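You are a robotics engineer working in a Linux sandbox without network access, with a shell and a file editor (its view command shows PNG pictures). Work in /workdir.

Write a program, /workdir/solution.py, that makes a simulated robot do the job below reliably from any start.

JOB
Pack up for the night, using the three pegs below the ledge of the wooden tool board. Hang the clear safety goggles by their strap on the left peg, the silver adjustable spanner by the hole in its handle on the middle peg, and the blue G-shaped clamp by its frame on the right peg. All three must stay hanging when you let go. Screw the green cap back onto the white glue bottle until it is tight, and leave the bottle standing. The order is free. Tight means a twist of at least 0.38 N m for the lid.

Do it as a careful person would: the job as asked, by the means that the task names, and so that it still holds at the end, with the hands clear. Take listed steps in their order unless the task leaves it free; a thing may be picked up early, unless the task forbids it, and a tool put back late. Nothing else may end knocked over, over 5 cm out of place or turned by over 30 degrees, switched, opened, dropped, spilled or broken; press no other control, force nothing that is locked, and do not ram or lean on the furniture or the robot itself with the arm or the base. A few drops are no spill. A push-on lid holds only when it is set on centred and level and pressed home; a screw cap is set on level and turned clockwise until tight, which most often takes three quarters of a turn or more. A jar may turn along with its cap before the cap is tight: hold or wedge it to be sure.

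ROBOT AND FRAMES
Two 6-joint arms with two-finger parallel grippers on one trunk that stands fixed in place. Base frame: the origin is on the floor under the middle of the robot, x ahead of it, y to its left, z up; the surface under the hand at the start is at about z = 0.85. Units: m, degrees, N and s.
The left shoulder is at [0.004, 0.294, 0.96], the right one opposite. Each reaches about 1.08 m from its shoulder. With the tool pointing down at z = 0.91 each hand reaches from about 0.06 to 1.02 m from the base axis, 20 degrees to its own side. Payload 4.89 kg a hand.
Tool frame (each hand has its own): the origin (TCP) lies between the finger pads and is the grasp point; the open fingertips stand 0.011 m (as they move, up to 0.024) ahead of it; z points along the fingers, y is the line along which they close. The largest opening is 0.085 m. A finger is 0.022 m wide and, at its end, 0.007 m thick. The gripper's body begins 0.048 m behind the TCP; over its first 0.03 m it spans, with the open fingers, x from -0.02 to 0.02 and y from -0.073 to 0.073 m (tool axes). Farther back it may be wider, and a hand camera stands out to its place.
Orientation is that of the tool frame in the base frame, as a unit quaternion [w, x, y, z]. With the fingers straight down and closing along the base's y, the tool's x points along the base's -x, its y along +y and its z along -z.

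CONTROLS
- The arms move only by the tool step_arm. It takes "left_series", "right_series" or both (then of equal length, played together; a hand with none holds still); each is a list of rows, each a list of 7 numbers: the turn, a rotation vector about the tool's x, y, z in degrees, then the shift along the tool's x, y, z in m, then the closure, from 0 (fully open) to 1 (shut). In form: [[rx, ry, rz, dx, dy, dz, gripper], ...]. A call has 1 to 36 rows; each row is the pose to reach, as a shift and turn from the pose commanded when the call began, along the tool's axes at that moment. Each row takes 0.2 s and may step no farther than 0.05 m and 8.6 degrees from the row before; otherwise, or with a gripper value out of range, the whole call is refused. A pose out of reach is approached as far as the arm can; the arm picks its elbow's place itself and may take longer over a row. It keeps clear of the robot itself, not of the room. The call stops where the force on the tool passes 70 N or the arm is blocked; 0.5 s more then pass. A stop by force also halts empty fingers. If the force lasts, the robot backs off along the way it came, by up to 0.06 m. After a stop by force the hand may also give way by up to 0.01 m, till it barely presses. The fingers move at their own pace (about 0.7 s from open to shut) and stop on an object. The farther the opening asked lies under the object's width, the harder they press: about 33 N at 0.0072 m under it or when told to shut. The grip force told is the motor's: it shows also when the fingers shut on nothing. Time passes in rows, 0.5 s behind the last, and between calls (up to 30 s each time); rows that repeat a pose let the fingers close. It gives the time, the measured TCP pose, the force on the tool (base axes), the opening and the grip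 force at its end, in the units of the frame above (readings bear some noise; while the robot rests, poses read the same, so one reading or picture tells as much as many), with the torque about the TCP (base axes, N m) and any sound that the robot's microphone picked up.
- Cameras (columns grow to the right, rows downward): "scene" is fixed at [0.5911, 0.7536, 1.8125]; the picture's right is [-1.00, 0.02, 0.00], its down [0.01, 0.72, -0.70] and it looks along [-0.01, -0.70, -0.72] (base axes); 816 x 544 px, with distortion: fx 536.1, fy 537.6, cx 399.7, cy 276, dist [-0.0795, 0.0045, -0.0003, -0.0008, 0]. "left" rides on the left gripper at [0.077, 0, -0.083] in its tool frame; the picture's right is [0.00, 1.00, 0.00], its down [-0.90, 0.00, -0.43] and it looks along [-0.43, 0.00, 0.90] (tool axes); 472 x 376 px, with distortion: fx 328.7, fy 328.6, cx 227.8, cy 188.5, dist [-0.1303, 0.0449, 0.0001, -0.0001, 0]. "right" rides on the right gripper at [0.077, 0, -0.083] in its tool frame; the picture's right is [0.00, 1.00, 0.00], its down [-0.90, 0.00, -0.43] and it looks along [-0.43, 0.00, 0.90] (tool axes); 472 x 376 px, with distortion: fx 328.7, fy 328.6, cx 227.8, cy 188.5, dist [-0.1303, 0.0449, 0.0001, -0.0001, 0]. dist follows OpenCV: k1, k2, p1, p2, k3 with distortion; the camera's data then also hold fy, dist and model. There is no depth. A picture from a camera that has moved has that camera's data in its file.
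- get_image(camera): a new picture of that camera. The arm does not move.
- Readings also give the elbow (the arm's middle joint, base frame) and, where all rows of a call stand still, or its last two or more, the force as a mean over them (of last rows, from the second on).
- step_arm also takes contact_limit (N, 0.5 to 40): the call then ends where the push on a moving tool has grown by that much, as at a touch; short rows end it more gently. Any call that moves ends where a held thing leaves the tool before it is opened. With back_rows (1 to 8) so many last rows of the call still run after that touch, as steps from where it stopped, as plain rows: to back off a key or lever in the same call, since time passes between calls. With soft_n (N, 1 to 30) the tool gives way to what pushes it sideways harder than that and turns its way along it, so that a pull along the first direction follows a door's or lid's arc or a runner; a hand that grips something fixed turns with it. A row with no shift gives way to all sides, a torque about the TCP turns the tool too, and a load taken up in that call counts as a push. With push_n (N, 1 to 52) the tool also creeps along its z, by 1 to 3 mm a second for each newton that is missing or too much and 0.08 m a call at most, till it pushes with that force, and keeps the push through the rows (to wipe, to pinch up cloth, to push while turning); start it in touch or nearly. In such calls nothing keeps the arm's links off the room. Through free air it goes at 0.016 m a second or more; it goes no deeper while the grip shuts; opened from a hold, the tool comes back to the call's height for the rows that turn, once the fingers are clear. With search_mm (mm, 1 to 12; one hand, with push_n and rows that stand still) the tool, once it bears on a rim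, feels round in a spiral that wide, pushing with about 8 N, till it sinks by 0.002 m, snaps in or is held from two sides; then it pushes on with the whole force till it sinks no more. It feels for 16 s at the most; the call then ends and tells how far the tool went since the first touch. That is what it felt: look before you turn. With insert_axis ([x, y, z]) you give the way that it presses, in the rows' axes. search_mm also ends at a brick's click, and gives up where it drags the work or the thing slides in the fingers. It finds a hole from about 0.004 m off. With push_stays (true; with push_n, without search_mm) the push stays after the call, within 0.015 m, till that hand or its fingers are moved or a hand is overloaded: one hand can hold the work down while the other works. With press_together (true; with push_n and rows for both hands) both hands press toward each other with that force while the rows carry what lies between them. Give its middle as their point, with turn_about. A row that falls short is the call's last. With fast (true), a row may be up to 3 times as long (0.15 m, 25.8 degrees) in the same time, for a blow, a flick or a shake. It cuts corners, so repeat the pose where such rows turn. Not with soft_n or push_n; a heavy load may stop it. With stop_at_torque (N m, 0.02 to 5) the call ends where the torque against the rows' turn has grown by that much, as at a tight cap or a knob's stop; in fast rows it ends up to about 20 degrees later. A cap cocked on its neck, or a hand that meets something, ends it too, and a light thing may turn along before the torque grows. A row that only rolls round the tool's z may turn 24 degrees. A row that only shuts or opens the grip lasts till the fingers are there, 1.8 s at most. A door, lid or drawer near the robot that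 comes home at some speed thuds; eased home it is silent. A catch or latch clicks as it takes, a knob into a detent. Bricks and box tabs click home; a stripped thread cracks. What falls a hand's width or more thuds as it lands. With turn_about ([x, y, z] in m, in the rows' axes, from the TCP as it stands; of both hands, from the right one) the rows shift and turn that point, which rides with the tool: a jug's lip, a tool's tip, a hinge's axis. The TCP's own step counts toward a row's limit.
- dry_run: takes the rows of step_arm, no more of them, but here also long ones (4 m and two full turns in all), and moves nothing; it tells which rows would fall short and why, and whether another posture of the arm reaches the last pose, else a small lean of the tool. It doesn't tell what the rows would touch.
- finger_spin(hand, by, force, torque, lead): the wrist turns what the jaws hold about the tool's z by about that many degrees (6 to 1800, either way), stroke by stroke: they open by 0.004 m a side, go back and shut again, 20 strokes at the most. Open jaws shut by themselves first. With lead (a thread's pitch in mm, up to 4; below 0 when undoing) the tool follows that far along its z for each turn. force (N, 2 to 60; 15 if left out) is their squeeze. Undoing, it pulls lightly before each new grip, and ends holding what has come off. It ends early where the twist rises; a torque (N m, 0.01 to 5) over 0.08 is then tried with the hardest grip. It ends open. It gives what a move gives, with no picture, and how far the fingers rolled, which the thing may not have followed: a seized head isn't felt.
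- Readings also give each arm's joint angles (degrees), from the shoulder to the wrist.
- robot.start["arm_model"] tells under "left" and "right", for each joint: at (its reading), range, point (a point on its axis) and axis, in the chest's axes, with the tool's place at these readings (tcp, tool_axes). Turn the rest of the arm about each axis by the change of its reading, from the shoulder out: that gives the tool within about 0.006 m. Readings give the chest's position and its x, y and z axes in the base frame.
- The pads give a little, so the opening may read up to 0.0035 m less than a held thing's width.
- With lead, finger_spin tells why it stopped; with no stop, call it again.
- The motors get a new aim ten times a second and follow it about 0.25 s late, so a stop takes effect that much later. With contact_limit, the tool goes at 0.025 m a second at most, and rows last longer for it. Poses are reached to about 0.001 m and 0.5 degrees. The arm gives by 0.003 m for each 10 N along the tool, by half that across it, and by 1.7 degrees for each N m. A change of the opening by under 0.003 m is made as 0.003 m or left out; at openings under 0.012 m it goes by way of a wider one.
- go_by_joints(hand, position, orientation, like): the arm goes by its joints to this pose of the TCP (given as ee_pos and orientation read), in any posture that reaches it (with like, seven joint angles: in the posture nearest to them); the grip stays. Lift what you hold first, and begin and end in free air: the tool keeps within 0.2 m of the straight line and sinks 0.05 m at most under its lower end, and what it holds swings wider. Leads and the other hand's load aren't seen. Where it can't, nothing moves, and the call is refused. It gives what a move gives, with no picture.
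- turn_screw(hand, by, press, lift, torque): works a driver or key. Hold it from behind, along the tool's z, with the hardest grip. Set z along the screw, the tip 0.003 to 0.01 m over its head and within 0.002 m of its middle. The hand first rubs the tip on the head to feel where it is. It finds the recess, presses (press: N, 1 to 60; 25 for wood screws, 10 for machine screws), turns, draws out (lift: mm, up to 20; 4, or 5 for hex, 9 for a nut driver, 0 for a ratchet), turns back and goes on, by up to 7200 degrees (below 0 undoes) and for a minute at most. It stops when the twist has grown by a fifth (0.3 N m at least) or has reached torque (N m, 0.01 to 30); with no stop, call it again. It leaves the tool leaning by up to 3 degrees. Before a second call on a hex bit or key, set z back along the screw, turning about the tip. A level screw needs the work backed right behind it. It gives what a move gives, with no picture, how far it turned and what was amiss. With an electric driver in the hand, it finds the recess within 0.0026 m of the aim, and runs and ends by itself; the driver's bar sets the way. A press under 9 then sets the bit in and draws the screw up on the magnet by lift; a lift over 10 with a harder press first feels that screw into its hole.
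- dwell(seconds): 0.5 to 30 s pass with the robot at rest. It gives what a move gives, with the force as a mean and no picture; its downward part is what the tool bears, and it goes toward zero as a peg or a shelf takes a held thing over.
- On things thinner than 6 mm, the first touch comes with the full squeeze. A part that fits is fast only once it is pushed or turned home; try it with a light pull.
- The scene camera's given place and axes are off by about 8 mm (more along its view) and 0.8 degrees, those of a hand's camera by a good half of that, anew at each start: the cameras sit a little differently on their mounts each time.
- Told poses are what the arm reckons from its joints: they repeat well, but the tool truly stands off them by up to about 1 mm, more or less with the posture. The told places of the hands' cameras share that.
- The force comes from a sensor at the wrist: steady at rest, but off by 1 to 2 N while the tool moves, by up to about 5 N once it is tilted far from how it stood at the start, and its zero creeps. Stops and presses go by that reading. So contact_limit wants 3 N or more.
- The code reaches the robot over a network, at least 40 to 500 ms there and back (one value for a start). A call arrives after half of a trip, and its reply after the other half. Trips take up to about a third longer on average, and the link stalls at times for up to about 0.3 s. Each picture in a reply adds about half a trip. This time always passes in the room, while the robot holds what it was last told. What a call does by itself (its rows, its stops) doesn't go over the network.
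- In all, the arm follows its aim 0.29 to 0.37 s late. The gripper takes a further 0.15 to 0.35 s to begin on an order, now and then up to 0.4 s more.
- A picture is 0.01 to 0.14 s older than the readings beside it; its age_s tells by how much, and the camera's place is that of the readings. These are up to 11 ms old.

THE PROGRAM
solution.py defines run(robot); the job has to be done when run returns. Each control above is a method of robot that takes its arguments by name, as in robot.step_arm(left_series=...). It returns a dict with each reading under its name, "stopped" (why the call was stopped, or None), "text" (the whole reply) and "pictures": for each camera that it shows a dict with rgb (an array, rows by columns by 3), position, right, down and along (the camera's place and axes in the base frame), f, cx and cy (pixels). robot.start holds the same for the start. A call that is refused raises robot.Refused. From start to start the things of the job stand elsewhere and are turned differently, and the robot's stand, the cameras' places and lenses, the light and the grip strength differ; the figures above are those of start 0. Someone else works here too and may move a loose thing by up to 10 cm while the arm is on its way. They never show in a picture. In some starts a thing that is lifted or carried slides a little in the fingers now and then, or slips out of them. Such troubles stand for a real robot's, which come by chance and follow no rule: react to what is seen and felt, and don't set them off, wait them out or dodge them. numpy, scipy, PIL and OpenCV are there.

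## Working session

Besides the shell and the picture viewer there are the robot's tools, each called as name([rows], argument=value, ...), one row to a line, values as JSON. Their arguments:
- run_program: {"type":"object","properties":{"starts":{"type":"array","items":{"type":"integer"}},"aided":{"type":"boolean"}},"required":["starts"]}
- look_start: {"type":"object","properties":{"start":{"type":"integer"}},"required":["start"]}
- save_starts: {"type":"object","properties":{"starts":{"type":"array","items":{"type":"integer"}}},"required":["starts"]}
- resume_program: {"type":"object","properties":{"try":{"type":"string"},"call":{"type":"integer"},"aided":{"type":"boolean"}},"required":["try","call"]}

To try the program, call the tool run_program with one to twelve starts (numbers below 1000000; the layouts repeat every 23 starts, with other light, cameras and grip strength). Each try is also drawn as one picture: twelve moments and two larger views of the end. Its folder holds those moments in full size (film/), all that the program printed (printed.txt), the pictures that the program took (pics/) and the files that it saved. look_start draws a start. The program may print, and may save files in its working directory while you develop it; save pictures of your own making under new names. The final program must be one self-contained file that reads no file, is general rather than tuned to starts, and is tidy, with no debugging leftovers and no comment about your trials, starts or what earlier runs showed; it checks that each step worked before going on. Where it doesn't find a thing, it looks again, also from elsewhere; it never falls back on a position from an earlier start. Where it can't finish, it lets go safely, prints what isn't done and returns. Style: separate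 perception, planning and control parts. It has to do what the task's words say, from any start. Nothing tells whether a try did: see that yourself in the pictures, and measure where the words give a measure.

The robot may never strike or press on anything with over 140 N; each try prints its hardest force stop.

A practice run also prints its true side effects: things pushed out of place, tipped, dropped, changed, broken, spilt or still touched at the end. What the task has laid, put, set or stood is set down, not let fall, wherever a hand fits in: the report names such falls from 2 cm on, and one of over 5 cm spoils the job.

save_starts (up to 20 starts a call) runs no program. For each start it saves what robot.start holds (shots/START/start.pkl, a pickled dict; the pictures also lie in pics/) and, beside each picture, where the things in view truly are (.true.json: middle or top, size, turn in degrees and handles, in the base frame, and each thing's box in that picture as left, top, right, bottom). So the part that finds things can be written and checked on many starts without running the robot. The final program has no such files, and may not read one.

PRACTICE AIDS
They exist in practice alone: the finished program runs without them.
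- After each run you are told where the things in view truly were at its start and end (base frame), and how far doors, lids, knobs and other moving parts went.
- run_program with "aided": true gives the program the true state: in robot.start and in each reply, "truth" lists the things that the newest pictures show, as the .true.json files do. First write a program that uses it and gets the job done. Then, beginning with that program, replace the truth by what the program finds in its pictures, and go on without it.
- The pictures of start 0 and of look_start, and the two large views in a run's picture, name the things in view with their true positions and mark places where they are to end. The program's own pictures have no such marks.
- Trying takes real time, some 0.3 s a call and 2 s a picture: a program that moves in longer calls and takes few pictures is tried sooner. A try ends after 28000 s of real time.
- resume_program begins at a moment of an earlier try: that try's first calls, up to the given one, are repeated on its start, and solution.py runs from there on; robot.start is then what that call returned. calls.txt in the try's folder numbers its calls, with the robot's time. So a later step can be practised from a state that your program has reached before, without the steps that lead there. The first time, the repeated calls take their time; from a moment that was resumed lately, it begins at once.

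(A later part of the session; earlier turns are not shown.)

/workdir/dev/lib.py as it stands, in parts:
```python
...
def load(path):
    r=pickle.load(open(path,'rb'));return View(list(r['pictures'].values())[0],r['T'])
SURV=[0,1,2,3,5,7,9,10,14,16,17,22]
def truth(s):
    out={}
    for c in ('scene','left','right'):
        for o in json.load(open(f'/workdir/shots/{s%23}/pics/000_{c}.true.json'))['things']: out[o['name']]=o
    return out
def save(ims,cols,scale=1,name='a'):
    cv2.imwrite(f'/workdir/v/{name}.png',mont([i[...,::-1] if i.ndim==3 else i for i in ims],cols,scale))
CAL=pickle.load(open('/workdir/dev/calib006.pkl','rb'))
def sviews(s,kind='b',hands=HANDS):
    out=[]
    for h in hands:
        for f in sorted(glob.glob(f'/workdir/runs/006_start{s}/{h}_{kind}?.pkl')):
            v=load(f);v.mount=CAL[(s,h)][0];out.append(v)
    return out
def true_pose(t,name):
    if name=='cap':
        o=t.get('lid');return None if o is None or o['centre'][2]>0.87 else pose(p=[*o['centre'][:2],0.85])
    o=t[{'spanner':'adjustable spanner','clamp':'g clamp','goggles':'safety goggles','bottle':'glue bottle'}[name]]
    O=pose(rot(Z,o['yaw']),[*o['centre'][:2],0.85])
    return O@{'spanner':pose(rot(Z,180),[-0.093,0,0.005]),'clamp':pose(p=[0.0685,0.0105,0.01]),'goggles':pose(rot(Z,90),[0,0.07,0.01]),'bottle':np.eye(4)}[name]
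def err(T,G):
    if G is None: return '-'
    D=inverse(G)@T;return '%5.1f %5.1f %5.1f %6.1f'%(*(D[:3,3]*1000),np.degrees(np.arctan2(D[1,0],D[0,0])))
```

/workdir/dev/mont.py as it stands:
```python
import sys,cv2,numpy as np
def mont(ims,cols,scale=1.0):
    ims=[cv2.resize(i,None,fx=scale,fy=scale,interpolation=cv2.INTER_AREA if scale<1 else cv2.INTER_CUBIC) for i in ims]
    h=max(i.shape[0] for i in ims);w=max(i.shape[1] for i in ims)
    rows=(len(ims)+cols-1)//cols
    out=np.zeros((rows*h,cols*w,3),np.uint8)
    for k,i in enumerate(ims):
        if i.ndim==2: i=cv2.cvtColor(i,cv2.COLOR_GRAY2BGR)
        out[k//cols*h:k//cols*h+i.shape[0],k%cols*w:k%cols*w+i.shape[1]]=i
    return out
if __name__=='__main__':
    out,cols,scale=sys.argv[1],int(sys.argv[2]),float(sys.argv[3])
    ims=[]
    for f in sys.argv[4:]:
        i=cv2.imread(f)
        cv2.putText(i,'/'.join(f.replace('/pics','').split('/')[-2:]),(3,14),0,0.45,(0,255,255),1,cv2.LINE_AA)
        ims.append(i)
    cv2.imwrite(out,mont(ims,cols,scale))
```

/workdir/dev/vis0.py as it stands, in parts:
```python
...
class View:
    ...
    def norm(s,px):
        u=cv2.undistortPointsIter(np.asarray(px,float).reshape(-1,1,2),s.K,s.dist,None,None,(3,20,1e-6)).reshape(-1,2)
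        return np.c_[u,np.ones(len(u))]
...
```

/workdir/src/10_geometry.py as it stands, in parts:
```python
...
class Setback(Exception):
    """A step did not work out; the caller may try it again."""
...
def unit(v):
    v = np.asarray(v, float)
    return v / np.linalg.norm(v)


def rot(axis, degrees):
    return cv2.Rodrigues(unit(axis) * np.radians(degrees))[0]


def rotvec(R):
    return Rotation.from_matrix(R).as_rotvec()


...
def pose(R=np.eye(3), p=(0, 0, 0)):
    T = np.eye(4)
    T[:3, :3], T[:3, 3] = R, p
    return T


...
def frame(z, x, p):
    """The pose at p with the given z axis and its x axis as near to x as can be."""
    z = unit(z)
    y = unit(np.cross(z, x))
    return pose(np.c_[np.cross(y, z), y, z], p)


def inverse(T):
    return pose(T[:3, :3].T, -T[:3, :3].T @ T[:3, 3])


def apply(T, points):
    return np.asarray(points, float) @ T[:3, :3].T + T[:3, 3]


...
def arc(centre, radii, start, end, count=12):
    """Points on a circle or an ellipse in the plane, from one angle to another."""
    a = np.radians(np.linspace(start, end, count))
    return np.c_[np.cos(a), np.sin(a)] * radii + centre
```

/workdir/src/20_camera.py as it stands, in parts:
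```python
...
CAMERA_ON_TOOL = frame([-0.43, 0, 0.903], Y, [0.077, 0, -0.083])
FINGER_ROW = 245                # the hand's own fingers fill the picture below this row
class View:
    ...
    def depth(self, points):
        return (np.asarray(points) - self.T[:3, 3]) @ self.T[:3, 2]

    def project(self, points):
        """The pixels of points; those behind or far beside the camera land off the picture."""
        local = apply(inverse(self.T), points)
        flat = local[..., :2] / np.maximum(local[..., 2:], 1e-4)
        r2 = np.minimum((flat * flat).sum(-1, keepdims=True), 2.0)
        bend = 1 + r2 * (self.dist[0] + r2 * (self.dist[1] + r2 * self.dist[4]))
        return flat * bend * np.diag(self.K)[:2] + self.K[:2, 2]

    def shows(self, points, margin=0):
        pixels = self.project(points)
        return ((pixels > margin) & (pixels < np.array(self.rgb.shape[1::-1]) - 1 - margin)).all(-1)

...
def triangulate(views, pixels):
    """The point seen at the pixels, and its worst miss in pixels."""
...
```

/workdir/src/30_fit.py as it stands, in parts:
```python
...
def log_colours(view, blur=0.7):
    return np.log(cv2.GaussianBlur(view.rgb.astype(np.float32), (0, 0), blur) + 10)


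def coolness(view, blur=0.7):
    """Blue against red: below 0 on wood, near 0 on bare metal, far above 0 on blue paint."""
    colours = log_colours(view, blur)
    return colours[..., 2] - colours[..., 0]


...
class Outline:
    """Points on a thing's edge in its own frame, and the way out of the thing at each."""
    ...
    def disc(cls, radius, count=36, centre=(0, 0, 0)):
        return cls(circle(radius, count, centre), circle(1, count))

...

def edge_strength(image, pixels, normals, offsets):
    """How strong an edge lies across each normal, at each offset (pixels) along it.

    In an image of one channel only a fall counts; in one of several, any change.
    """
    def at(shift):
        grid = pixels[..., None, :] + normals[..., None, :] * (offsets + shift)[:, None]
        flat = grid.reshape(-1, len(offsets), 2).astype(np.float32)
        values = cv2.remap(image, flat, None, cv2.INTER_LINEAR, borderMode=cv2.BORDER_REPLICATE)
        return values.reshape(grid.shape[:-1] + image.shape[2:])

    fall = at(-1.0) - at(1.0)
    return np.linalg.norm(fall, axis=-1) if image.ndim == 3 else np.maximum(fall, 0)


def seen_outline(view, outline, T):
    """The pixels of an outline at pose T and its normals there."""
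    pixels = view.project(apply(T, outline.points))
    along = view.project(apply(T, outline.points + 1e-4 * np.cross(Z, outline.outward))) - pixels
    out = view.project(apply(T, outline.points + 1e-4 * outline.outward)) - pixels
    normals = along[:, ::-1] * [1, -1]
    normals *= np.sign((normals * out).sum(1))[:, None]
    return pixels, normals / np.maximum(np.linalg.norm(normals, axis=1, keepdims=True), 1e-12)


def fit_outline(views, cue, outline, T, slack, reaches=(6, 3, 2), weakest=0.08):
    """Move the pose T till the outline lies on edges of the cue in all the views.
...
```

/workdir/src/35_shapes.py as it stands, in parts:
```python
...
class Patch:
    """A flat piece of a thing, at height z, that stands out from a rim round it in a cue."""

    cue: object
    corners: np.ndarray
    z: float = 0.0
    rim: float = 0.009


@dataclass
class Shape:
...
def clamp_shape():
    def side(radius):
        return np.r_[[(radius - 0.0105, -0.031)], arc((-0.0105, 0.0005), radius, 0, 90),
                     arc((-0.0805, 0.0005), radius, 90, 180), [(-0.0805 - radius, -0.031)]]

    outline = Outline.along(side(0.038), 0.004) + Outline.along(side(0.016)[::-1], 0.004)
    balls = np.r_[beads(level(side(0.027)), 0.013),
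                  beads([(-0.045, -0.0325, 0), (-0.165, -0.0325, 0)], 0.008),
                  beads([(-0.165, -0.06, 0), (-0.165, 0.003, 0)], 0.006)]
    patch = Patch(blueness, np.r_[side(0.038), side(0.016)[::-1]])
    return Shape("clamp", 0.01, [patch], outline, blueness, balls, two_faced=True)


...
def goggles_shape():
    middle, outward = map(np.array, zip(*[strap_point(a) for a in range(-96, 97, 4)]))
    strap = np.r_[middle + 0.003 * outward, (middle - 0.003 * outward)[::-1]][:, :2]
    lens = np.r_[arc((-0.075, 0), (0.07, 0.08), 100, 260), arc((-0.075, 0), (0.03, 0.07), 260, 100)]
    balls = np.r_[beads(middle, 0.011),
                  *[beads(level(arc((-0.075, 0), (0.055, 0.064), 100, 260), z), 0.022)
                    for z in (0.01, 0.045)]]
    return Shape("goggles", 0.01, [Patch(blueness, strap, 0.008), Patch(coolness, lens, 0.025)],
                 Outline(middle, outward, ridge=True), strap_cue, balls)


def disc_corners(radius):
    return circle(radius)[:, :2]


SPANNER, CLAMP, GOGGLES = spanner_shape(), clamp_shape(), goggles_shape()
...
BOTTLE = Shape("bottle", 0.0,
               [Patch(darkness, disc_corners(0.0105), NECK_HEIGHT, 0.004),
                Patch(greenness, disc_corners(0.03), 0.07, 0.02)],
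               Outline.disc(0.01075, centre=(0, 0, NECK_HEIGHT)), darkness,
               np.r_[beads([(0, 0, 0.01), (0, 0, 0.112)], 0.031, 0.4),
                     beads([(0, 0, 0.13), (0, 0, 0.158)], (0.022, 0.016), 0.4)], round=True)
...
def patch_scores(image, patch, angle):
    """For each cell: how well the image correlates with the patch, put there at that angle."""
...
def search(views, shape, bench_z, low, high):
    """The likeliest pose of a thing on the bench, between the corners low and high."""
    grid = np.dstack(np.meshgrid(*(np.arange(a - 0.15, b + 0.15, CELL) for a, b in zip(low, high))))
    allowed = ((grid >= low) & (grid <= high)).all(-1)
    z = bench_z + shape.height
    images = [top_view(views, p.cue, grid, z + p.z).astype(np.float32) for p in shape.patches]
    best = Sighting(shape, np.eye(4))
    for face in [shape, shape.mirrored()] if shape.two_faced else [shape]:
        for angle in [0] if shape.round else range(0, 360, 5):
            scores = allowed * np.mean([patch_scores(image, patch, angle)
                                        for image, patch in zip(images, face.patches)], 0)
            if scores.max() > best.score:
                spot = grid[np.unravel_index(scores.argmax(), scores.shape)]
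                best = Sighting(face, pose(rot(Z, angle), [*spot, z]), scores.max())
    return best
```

View /workdir/v/a.png

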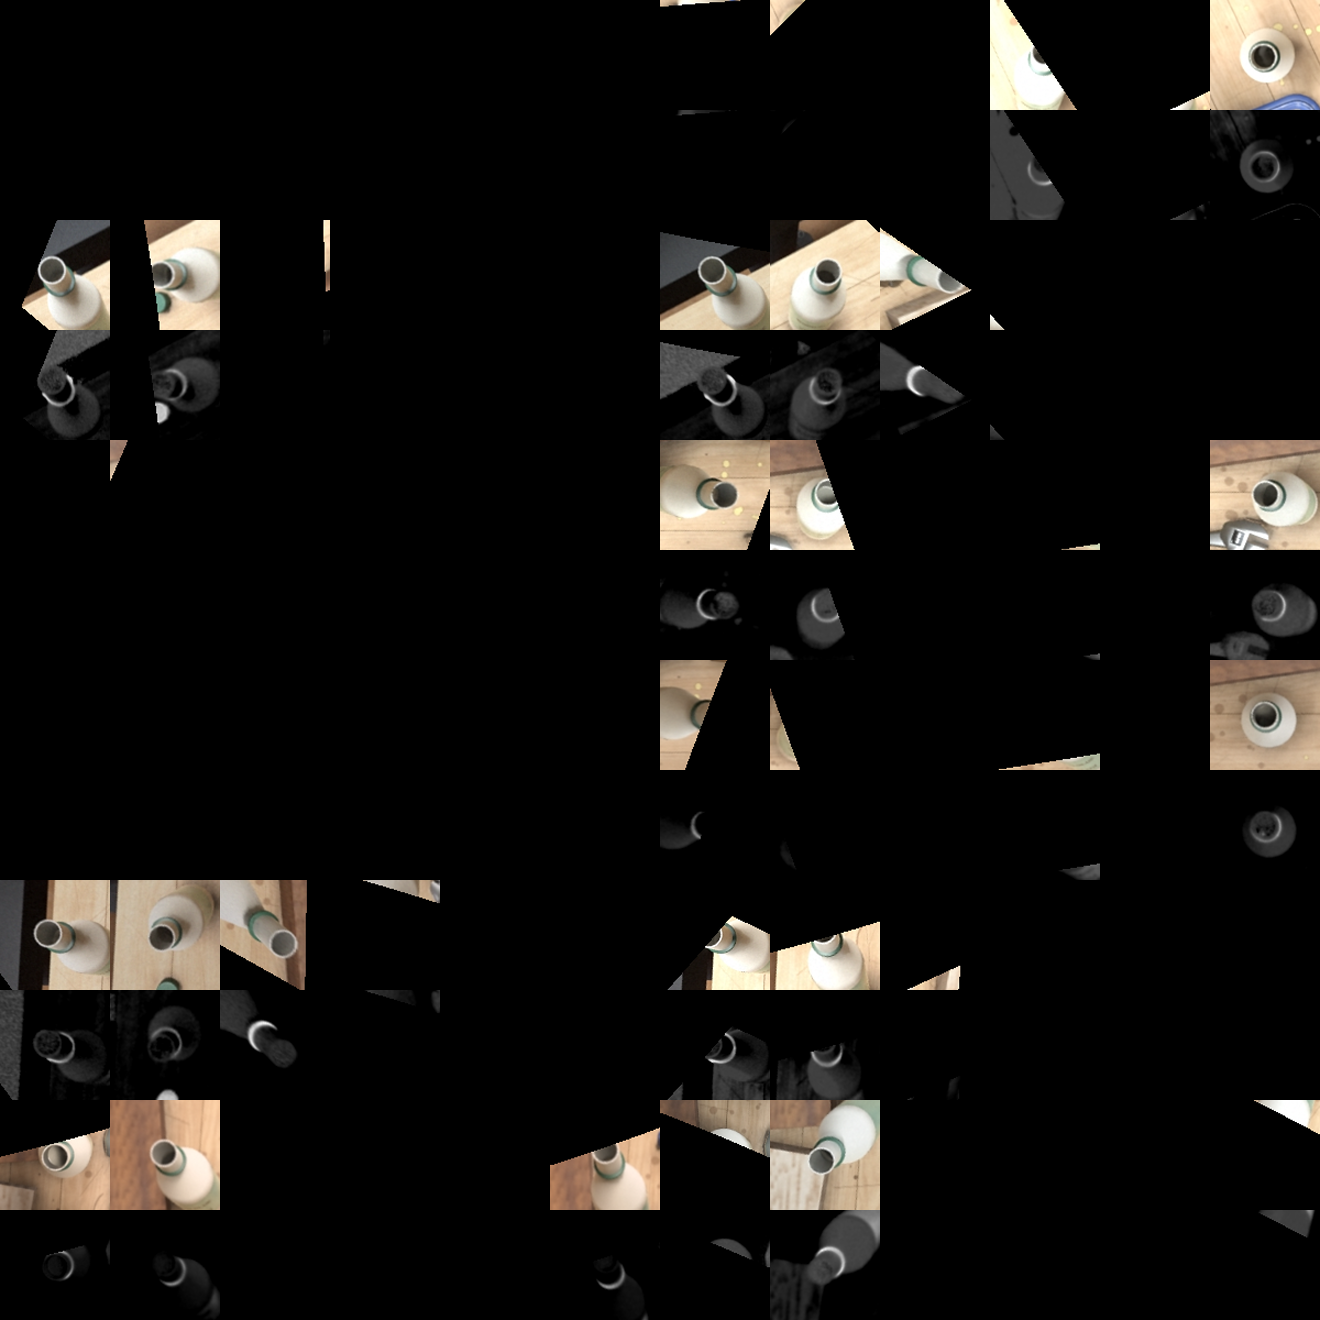

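```bash
cd /workdir; python - <<'E'
f=open('/workdir/src/35_shapes.py').read()
f=f.replace('''    patch = Patch(blueness, np.r_[side(0.038), side(0.016)[::-1]])
    return Shape("clamp", 0.01, [patch], outline, blueness, balls, two_faced=True)''','''    screw = np.array([(-0.128, -0.0285), (-0.161, -0.0285), (-0.161, 0), (-0.168, 0),
                      (-0.168, -0.058), (-0.161, -0.058), (-0.161, -0.0365), (-0.128, -0.0365)])
    patches = [Patch(blueness, np.r_[side(0.038), side(0.016)[::-1]]),
               Patch(coolness, screw, rim=0.006, weight=0.3)]
    return Shape("clamp", 0.01, patches, outline, blueness, balls, two_faced=True)''')
f=f.replace('''    rim: float = 0.009
''','''    rim: float = 0.009
    weight: float = 1.0
''')
f=f.replace('''            scores = allowed * np.mean([patch_scores(image, patch, angle)
                                        for image, patch in zip(images, face.patches)], 0)''','''            scores = allowed * np.average([patch_scores(image, patch, angle)
                                           for image, patch in zip(images, face.patches)],
                                          0, [patch.weight for patch in face.patches])''')
f=f.replace("range(-96, 97, 4)","range(-100, 101, 4)")
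f=f.replace("lens = np.r_[arc((-0.075, 0), (0.07, 0.08), 100, 260), arc((-0.075, 0), (0.03, 0.07), 260, 100)]","lens = np.r_[arc((-0.075, 0), (0.075, 0.074), 100, 260),\n                 arc((-0.082, 0), (0.024, 0.066), 260, 100)]")
f=f.replace("[Patch(blueness, strap, 0.008), Patch(coolness, lens, 0.025)]","[Patch(blueness, strap, 0.008), Patch(coolness, lens, 0.055)]")
f=f.replace('''                Patch(greenness, disc_corners(0.03), 0.07, 0.02)],''','''                Patch(greenness, disc_corners(0.03), 0.05, 0.02),
                Patch(greenness, disc_corners(0.03), 0.09, 0.02)],''')
open('/workdir/src/35_shapes.py','w').write(f)
E
cat > dev/t.py <<'E'
exec(open('/workdir/dev/lib.py').read())
for sh in (CLAMP,GOGGLES,BOTTLE):
  for s in SURV:
    vs=sviews(s);t=truth(s);t0=time.time()
    r=search(vs,sh,0.85,(0.17,-0.62),(0.66,0.5));dt=time.time()-t0
    r2=search([vs[i] for i in (1,5,7,11)],sh,0.85,(0.17,-0.62),(0.66,0.5))
    G=true_pose(t,sh.name)
    print(sh.name,s,'%.2f'%r.score,r.shape is sh,err(r.T,G),'|','%.2f'%r2.score,r2.shape is sh,err(r2.T,G))
ims=[]
for s in (2,17): ims+=[v.rgb for v in sviews(s,'p')]
save(ims,3,0.9)
E
python dev/t.py
```

```text
clamp 0 0.77 True  -0.8  -3.9   0.0   -2.0 | 0.68 False -91.1   0.3   0.0  178.0
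clamp 1 0.83 True   0.6   0.5   0.0   -1.0 | 0.87 True   0.6   0.5   0.0   -1.0
clamp 2 0.82 True   0.7   1.7   0.0    0.0 | 0.81 True   0.7   1.7   0.0    0.0
clamp 3 0.79 True   0.8  -0.6   0.0    0.0 | 0.81 True  -1.3   1.5   0.0    0.0
clamp 5 0.79 True  -1.5  -2.8   0.0   -3.0 | 0.81 True  -1.5  -2.8   0.0   -3.0
clamp 7 0.80 True   0.6  -1.8   0.0   -2.0 | 0.60 True  -0.3   2.3   0.0   -2.0
clamp 9 0.83 True   1.5   1.6   0.0    1.0 | 0.79 True   1.5   1.6   0.0    1.0
clamp 10 0.76 True  -1.0   0.3   0.0    2.0 | 0.40 True -17.3 -78.8   0.0  -93.0
clamp 14 0.81 True   1.1  -0.1   0.0    0.0 | 0.79 True  -0.7  -3.9   0.0    0.0
clamp 16 0.84 True   0.4  -0.1   0.0    1.0 | 0.77 True  -2.4  -1.2   0.0    1.0
clamp 17 0.77 True   3.2  -2.7   0.0   -2.0 | 0.81 True   3.2  -2.7   0.0   -2.0
clamp 22 0.80 True  -2.0  -2.5   0.0   -2.0 | 0.50 True  -2.0  -2.5   0.0   -2.0
goggles 0 0.60 True  -1.3   9.4   0.0    7.0 | 0.33 True  -8.0 -56.9   0.0  -58.0
goggles 1 0.64 True  -0.2  -7.4   0.0   -2.0 | 0.59 True  -2.3  -5.2   0.0   -2.0
goggles 2 0.66 True   1.5 -10.1   0.0   -7.0 | 0.59 True  -0.8  -6.5   0.0   -2.0
goggles 3 0.63 True  -1.5 -10.4   0.0   -6.0 | 0.58 True  -2.5  -4.5   0.0   -1.0
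goggles 5 0.67 True  -0.1  -3.5   0.0   -3.0 | 0.56 True  -0.8   2.5   0.0    2.0
goggles 7 0.51 True  -0.8  23.7   0.0   15.0 | 0.44 True  -9.4 -25.2   0.0  -25.0
goggles 9 0.65 True   0.6  -5.6   0.0   -4.0 | 0.51 True  -1.8  19.9   0.0   11.0
goggles 10 0.53 True   2.9   6.6   0.0    3.0 | 0.37 True -103.5 -50.3   0.0 -127.0
goggles 14 0.62 True  -1.1  -8.2   0.0   -5.0 | 0.62 True  -2.3   4.5   0.0    5.0
goggles 16 0.57 True   0.7   2.3   0.0   -0.0 | 0.45 True   3.1   5.8   0.0    5.0
goggles 17 0.58 True  -1.2  -8.2   0.0   -3.0 | 0.59 True  -1.2  -8.2   0.0   -3.0
goggles 22 0.63 True   1.8  -2.3   0.0   -2.0 | 0.44 True  -1.5   2.8   0.0    8.0
bottle 0 0.68 True  -1.0  -2.7   0.0   25.0 | 0.64 True  -1.0  -2.7   0.0   25.0
bottle 1 0.74 True   1.0   0.1   0.0   93.0 | 0.76 True   1.0   0.1   0.0   93.0
bottle 2 0.59 True   1.3   1.8   0.0  -62.0 | 0.59 True   1.3   1.8   0.0  -62.0
bottle 3 0.69 True  -1.0   1.7   0.0 -151.0 | 0.66 True  -1.0   1.7   0.0 -151.0
bottle 5 0.74 True   2.0  -1.0   0.0   90.0 | 0.76 True   2.0  -1.0   0.0   90.0
bottle 7 0.67 True   1.1  -3.4   0.0   52.0 | 0.65 True   1.1  -3.4   0.0   52.0
bottle 9 0.65 True  -0.0  -1.0   0.0   90.0 | 0.76 True  -0.0  -1.0   0.0   90.0
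bottle 10 0.73 True   2.0  -2.0   0.0   90.0 | 0.69 True   2.0  -2.0   0.0   90.0
bottle 14 0.53 True   0.1   1.0   0.0   -3.0 | 0.51 True  -2.9   1.2   0.0   -3.0
bottle 16 0.71 True  -0.0  -0.0   0.0   90.0 | 0.72 True  -0.0  -0.0   0.0   90.0
bottle 17 0.59 True   0.9  -2.1   0.0  176.0 | 0.60 True   0.9  -2.1   0.0  176.0
bottle 22 0.55 True  -1.5  -3.7   0.0   68.0 | 0.43 True -320.9 254.8   0.0   68.0
```

View /workdir/v/a.png

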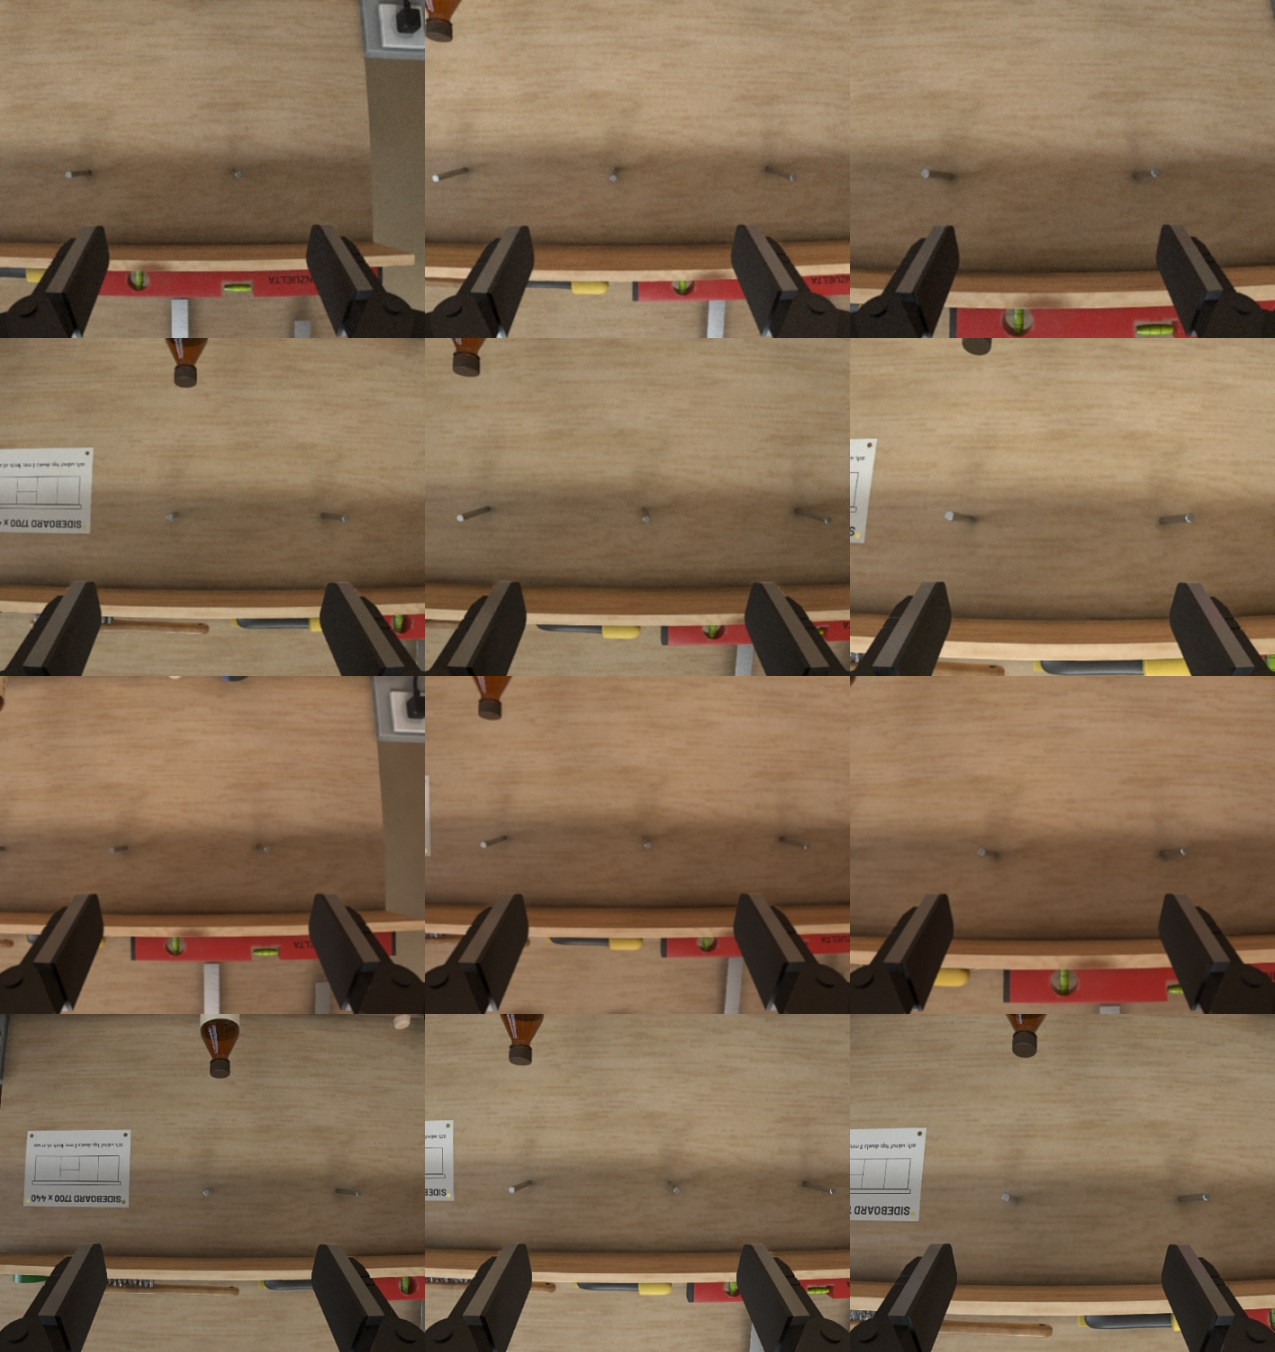

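```bash
cd /workdir; cat > src/38_pegs.py <<'E'


PEG_RADIUS, PEG_LENGTH, PEG_RISE = 0.0045, 0.075, 5.0
PEG_TIP = Outline.disc(PEG_RADIUS, 24)


def grey_dots(view, radius, count=10):
    """Pixels of spots of about that radius (pixels) that are greyer and lighter than the wood."""
    def stands_out(image):
        return (cv2.GaussianBlur(image, (0, 0), 0.5 * radius)
                - cv2.GaussianBlur(image, (0, 0), 2.0 * radius))

    cool = coolness(view)
    strength = np.minimum(stands_out(cool), stands_out(log_colours(view)[..., 2]))
    size = 2 * int(3 * radius) + 1
    plain = ndimage.percentile_filter(cool[::2, ::2], 75, size // 2 + 1).repeat(2, 0).repeat(2, 1)
    peaks = (strength == ndimage.maximum_filter(strength, size)) & (strength > 0.04)
    peaks &= cool - plain[:cool.shape[0], :cool.shape[1]] > 0.08
    rows, columns = np.nonzero(peaks[:FINGER_ROW])
    order = np.argsort(-strength[rows, columns])[:count]
    return np.c_[columns, rows][order].astype(float)


def peg_frame(tip, inward):
    """A peg's pose: origin at its tip, x up, z out of the board along the peg."""
    rise = np.radians(PEG_RISE)
    return frame(Z * np.sin(rise) - inward * np.cos(rise), Z, tip)


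def find_pegs(views):
    """The left, middle and right peg: three grey dots, evenly spaced in a level row."""
    dots = [grey_dots(view, 3.5) for view in views]
    tips = []
    for i, j in itertools.combinations(range(len(views)), 2):
        for a, b in itertools.product(dots[i], dots[j]):
            point, miss = triangulate([views[i], views[j]], [a, b])
            if miss > 3 or not 0.2 < views[i].depth(point) < 0.7:
                continue
            near = [(view, d[np.linalg.norm(d - view.project(point), axis=1).argmin()])
                    for view, d in zip(views, dots) if len(d)]
            near = [(view, d) for view, d in near if np.linalg.norm(d - view.project(point)) < 5]
            if len(near) >= 3:
                tips.append((len(near), triangulate(*zip(*near))[0]))
    distinct = []
    for votes, point in sorted(tips, key=lambda tip: -tip[0]):
        if all(np.linalg.norm(point - other) > 0.03 for _, other in distinct):
            distinct.append((votes, point))
    rows = []
    for trio in itertools.combinations(sorted(distinct, key=lambda tip: -tip[1][1]), 3):
        left, middle, right = (point for _, point in trio)
        if (np.linalg.norm(left + right - 2 * middle) < 0.03 and abs(left[2] - right[2]) < 0.015
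                and left[1] - right[1] > 0.2):
            rows.append((sum(votes for votes, _ in trio), left, middle, right))
    if not rows:
        raise Setback("the three pegs are not to be seen")
    _, *row = max(rows, key=lambda row: row[0])
    inward = unit(np.cross(row[0] - row[2], Z))
    return [fit_outline(views, coolness, PEG_TIP, peg_frame(tip, inward), [0.003] * 3 + [0] * 3,
                        reaches=(2, 2))[0] for tip in row]
E
python - <<'E'
f=open('/workdir/src/30_fit.py').read()
old=f[f.index('def edge_strength'):f.index('def seen_outline')]
new='''def edge_strength(image, pixels, normals, offsets, ridge):
    """How strong an edge, or a ridge, lies across each normal at each offset (pixels) along it.

    In an image of one channel only a fall is an edge; in one of several, any change.
    """
    def at(shift):
        grid = pixels[:, None] + normals[:, None] * (offsets + shift)[:, None]
        return cv2.remap(image, grid.astype(np.float32), None, cv2.INTER_LINEAR,
                         borderMode=cv2.BORDER_REPLICATE)

    if ridge:
        shifts = np.arange(-24, 24.1, 1.0)
        return sum(at(shift) * np.exp(-(shift / 10) ** 2) for shift in shifts) / 5
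    fall = at(-1.0) - at(1.0)
    return np.linalg.norm(fall, axis=-1) if image.ndim == 3 else np.maximum(fall, 0)


'''
f=f.replace(old,new).replace("edge_strength(image, pixels, normals, offsets)\n","edge_strength(image, pixels, normals, offsets, outline.ridge)\n")
open('/workdir/src/30_fit.py','w').write(f)
E
cat > dev/t.py <<'E'
exec(open('/workdir/dev/lib.py').read())
for s in SURV:
    vs=sviews(s,'p');t0=time.time()
    try: P=find_pegs(vs);print(s,[p[:3,3].round(4).tolist() for p in P],'%.1f'%(time.time()-t0))
    except Setback as e: print(s,e)
for sh in (SPANNER,CLAMP,GOGGLES):
  for s in SURV:
    vs=sviews(s);G=true_pose(truth(s),sh.name);c=apply(G,[-0.07,0,0])
    vs=[v for v in vs if v.shows(c,40) and v.project(c)[1]<230][:3]
    T0=G@pose(p=[-0.06,0,0])@pose(rot(Z,12 if sh is GOGGLES else 3),[0.003,0.002,0])@pose(p=[0.06,0,0])
    T,q=fit_outline(vs,sh.cue,sh.outline,T0,[.01,.01,0,0,0,10],reaches=(10,6,3,2))
    print(sh.name,s,len(vs),err(T,G),'%.2f'%q)
E
python dev/t.py
```

```text
0 [[0.9714, 0.2974, 1.2271], [0.9703, 0.0483, 1.2279], [0.97, -0.2007, 1.2283]] 0.6
1 [[0.9721, 0.3003, 1.227], [0.9728, 0.0501, 1.2272], [0.9728, -0.2003, 1.2278]] 0.6
2 [[0.9692, 0.2481, 1.2276], [0.9703, -0.0001, 1.2275], [0.9697, -0.2488, 1.2278]] 0.6
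3 [[1.0264, 0.3002, 1.2285], [1.0246, 0.0485, 1.2285], [1.0218, -0.2014, 1.2284]] 0.6
5 [[0.9728, 0.2472, 1.2279], [0.9728, -0.002, 1.2288], [0.9712, -0.2516, 1.2293]] 0.6
7 [[0.922, 0.2492, 1.2253], [0.9217, -0.0007, 1.2265], [0.9214, -0.2508, 1.2281]] 0.5
9 [[0.9719, 0.1999, 1.2277], [0.9727, -0.0506, 1.2286], [0.9699, -0.3002, 1.2293]] 0.6
10 [[0.923, 0.2495, 1.2278], [0.9228, -0.0016, 1.2278], [0.9212, -0.2512, 1.2279]] 0.5
14 [[0.9706, 0.2975, 1.2271], [0.9702, 0.0486, 1.2277], [0.9704, -0.201, 1.2289]] 0.5
16 [[1.0227, 0.2006, 1.2284], [1.0232, -0.05, 1.2282], [1.022, -0.2994, 1.2285]] 0.5
17 [[1.0204, 0.298, 1.2282], [1.02, 0.0497, 1.2275], [1.02, -0.1997, 1.2278]] 0.5
22 the three pegs are not to be seen
spanner 0 3   1.8   0.9   0.0    0.1 0.60
spanner 1 3  -0.7  -1.9   0.0   -0.4 0.48
spanner 2 3   1.2  -0.6   0.0    0.4 0.45
spanner 3 3  -2.1   0.0   0.0    0.2 0.51
spanner 5 3  -4.3   1.8   0.0    1.0 0.34
spanner 7 3   2.1  -0.4   0.0    0.4 0.57
spanner 9 3  -1.3   0.5   0.0    0.6 0.48
spanner 10 3   1.3  -1.8   0.0    0.3 0.58
spanner 14 3  -1.1  -0.4   0.0   -0.9 0.45
spanner 16 3   1.2   0.9   0.0    0.5 0.79
spanner 17 3   0.6  -0.4   0.0   -0.0 0.50
spanner 22 3  -4.1   0.5   0.0   -0.1 0.49
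clamp 0 3  -0.5  -0.3   0.0   -0.3 0.90
clamp 1 3   0.2   0.8   0.0   -0.0 0.91
clamp 2 3   1.8   0.3   0.0    0.1 0.94
clamp 3 3  -1.0   0.6   0.0    0.5 0.89
clamp 5 3  -0.8   0.7   0.0   -0.3 0.94
clamp 7 3  -0.7   1.6   0.0    0.1 0.88
clamp 9 3   0.8  -0.4   0.0   -0.4 0.90
clamp 10 3  -0.4   0.6   0.0    0.3 0.96
clamp 14 3   0.6  -0.8   0.0    0.2 0.91
clamp 16 3   0.9  -1.2   0.0    0.3 0.91
clamp 17 3   1.8   1.2   0.0    0.1 0.87
clamp 22 3  -1.2  -1.5   0.0   -0.6 0.93
goggles 0 3   2.3  -2.0   0.0   -1.4 0.72
goggles 1 3   3.2  -1.5   0.0   -2.0 0.75
goggles 2 3   3.1  -0.8   0.0   -1.1 0.78
goggles 3 3   1.4   0.5   0.0   -0.1 0.90
goggles 5 3   1.8  -0.4   0.0   -2.7 0.76
goggles 7 3   3.9  -3.6   0.0   -1.2 0.56
goggles 9 3   2.3  -1.0   0.0   -2.0 0.84
goggles 10 3   2.7  -3.2   0.0   -3.7 0.64
goggles 14 3   3.3  -0.4   0.0   -2.3 0.71
goggles 16 3   3.6  -3.4   0.0   -3.8 0.68
goggles 17 3   4.0   0.9   0.0    0.1 0.47
goggles 22 3   4.1   0.5   0.0   -1.0 0.93
```

```bash
cd /workdir; sed -i 's/if len(near) >= 3:/if len(near) >= 2:/' src/38_pegs.py; cat > dev/t.py <<'E'
exec(open('/workdir/dev/lib.py').read())
for s in (7,10,22):
    try: P=find_pegs(sviews(s,'p'));print(s,[p[:3,3].round(4).tolist() for p in P])
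    except Setback as e: print(s,e)
for f in sorted(glob.glob('runs/008_start0/i[0-2]*.pkl'))+sorted(glob.glob('runs/007_start0/s*.pkl'))+sorted(glob.glob('runs/010_start0/n*.pkl')):
    v=load(f);D=inverse(v.tool)@v.told@inverse(CAMERA_ON_TOOL);print(f[5:],(D[:3,3]*1000).round(2),np.degrees(rotvec(D[:3,:3])).round(2))
r=pickle.load(open(f,'rb'));p=r['pictures']['right'];print({k:v for k,v in p.items() if k!='rgb'})
E
python dev/t.py
```

```text
7 [[0.922, 0.2492, 1.2253], [0.9217, -0.0007, 1.2265], [0.9214, -0.2508, 1.2281]]
10 [[0.923, 0.2495, 1.2278], [0.9228, -0.0016, 1.2278], [0.9212, -0.2512, 1.2279]]
22 [[0.9194, 0.1994, 1.2278], [0.9199, -0.0512, 1.2281], [0.9122, -0.3, 1.2292]]
008_start0/i0_0.pkl [-1.17  0.32 -0.64] [-0.05 -0.13  0.07]
008_start0/i0_1.pkl [-0.93  0.29 -0.25] [-0.06 -0.12  0.07]
008_start0/i0_in.pkl [-0.96  0.48 -0.49] [-0.05 -0.15  0.07]
008_start0/i1_0.pkl [-0.74  0.44 -0.58] [-0.04 -0.13  0.06]
008_start0/i1_1.pkl [-1.15  0.54 -0.56] [-0.07 -0.14  0.08]
008_start0/i1_in.pkl [-0.75  0.61 -0.29] [-0.07 -0.1  -0.01]
008_start0/i2_0.pkl [-1.13  0.64 -0.56] [-0.05 -0.09  0.03]
008_start0/i2_1.pkl [-0.58  0.36 -0.61] [-0.06 -0.09  0.03]
008_start0/i2_in.pkl [-1.02  0.39 -0.34] [-0.03 -0.06  0.04]
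007_start0/s_above.pkl [ 0.15 -0.37  0.8 ] [-0.03  0.06  0.02]
007_start0/s_front.pkl [-1.21  0.56 -0.49] [-0.01 -0.11  0.06]
007_start0/s_lift.pkl [ 0.1  -0.28  0.79] [-0.    0.12  0.14]
007_start0/s_near.pkl [-0.25  0.78 -0.3 ] [ 0.04  0.03 -0.03]
007_start0/s_shut.pkl [ 0.28 -0.59  0.73] [-0.07  0.11  0.12]
007_start0/s_side0.pkl [-1.56  0.29 -0.22] [-0.01 -0.16  0.02]
007_start0/s_side1.pkl [-0.6   0.32 -0.66] [-0.08 -0.04  0.06]
007_start0/s_side2.pkl [-1.01  0.69 -0.38] [-0.08 -0.06  0.05]
010_start0/n0.pkl [-0.19  1.38 -0.17] [-0.11 -0.05  0.02]
010_start0/n1.pkl [ 0.04 -1.38 -0.24] [ 0.02  0.07 -0.03]
010_start0/n2.pkl [ 1.21 -0.05 -0.11] [-0.02  0.03  0.05]
{'position': array([ 0.3607, -0.2822,  1.1652]), 'right': array([0.0028, 1.    , 0.0044]), 'down': array([ 0.9039, -0.0044,  0.4277]), 'along': array([ 0.4277,  0.0028, -0.9039]), 'f': 328.7, 'cx': 227.8, 'cy': 188.5, 'fy': 328.6, 'dist': array([-0.1303,  0.0449,  0.0001, -0.0001,  0.    ]), 'model': 'radial', 'age_s': 0.025}
```

```bash
cd /workdir; cat > dev/t.py <<'E'
exec(open('/workdir/dev/lib.py').read())
P=peg_frame([0.9704,0.0483,1.2272],X);out=[];ims=[]
for f in sorted(glob.glob('runs/008_start0/i?_in.pkl'))+sorted(glob.glob('runs/008_start0/i?_1.pkl')):
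    v=load(f);v.mount=CAL[(0,'left')][0]
    T,q=fit_outline([v],coolness,PEG_TIP,P,[.003,.003,0,0,0,0],reaches=(6,3,2))
    c=apply(inverse(v.T),T[:3,3]);b=apply(v.tool@CAMERA_ON_TOOL@v.mount,c)
    print(f[16:],((T[:3,3]-P[:3,3])*1000).round(2),((b-P[:3,3])*1000).round(2),round(q,2))
for n in range(3):
    v=load(f'runs/010_start0/n{n}.pkl');v.mount=CAL[(0,'right')][0];B=pose(p=[0.439,-0.282,0.85])
    T,q=fit_outline([v],darkness,BOTTLE.outline,B,[.005,.005,0,0,0,0],reaches=(8,4,2))
    c=apply(inverse(v.T),T[:3,3]);b=apply(v.tool@CAMERA_ON_TOOL@v.mount,c)
    print(n,((T[:3,3]-B[:3,3])*1000).round(2),((b-B[:3,3])*1000).round(2),round(q,2))
E
python dev/t.py
```

```text
i0_in.pkl [ 0.01 -0.11  0.1 ] [0.43 0.27 1.13] 0.92
i1_in.pkl [-0.02 -0.06 -0.17] [0.25 0.42 0.7 ] 0.58
i2_in.pkl [-0.    0.08 -0.04] [0.37 0.34 1.04] 0.67
i3_in.pkl [-0.01  0.09 -0.09] [0.57 0.37 0.79] 0.83
i4_in.pkl [-0.04 -0.08 -0.46] [0.33 0.31 0.39] 0.54
i5_in.pkl [-0.04 -0.1  -0.44] [0.54 0.19 0.65] 0.54
i6_in.pkl [-0.05 -0.12 -0.55] [0.42 0.38 0.42] 0.71
i7_in.pkl [0.08 0.07 0.91] [0.65 0.47 2.07] 0.54
i8_in.pkl [-0.03 -0.17 -0.3 ] [0.54 0.42 0.88] 0.62
i0_1.pkl [-0.02 -0.24 -0.22] [ 0.19 -0.02  0.81] 0.75
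i1_1.pkl [-0.01 -0.   -0.08] [0.52 0.44 1.22] 0.71
i2_1.pkl [-0.03 -0.45 -0.33] [ 0.55 -0.14  0.3 ] 0.75
i3_1.pkl [-0.02 -0.25 -0.2 ] [0.47 0.14 0.75] 0.62
i4_1.pkl [ 0.01 -0.3   0.11] [0.5  0.3  0.88] 0.96
i5_1.pkl [-0.01 -0.13 -0.08] [0.5  0.48 1.  ] 0.46
i6_1.pkl [-0.   -0.26 -0.04] [0.4  0.02 1.35] 0.62
i7_1.pkl [-0.06 -0.62 -0.68] [ 0.24 -0.14  0.48] 0.46
i8_1.pkl [-0.02 -0.07 -0.28] [0.65 0.31 0.84] 0.62
0 [-2.13  0.55  0.  ] [-0.31  0.17 -0.18] 0.86
1 [-0.94 -0.98  0.  ] [ 0.52 -1.31 -0.23] 0.89
2 [-0.84  0.29  0.  ] [ 0.48  0.24 -0.11] 0.86
```

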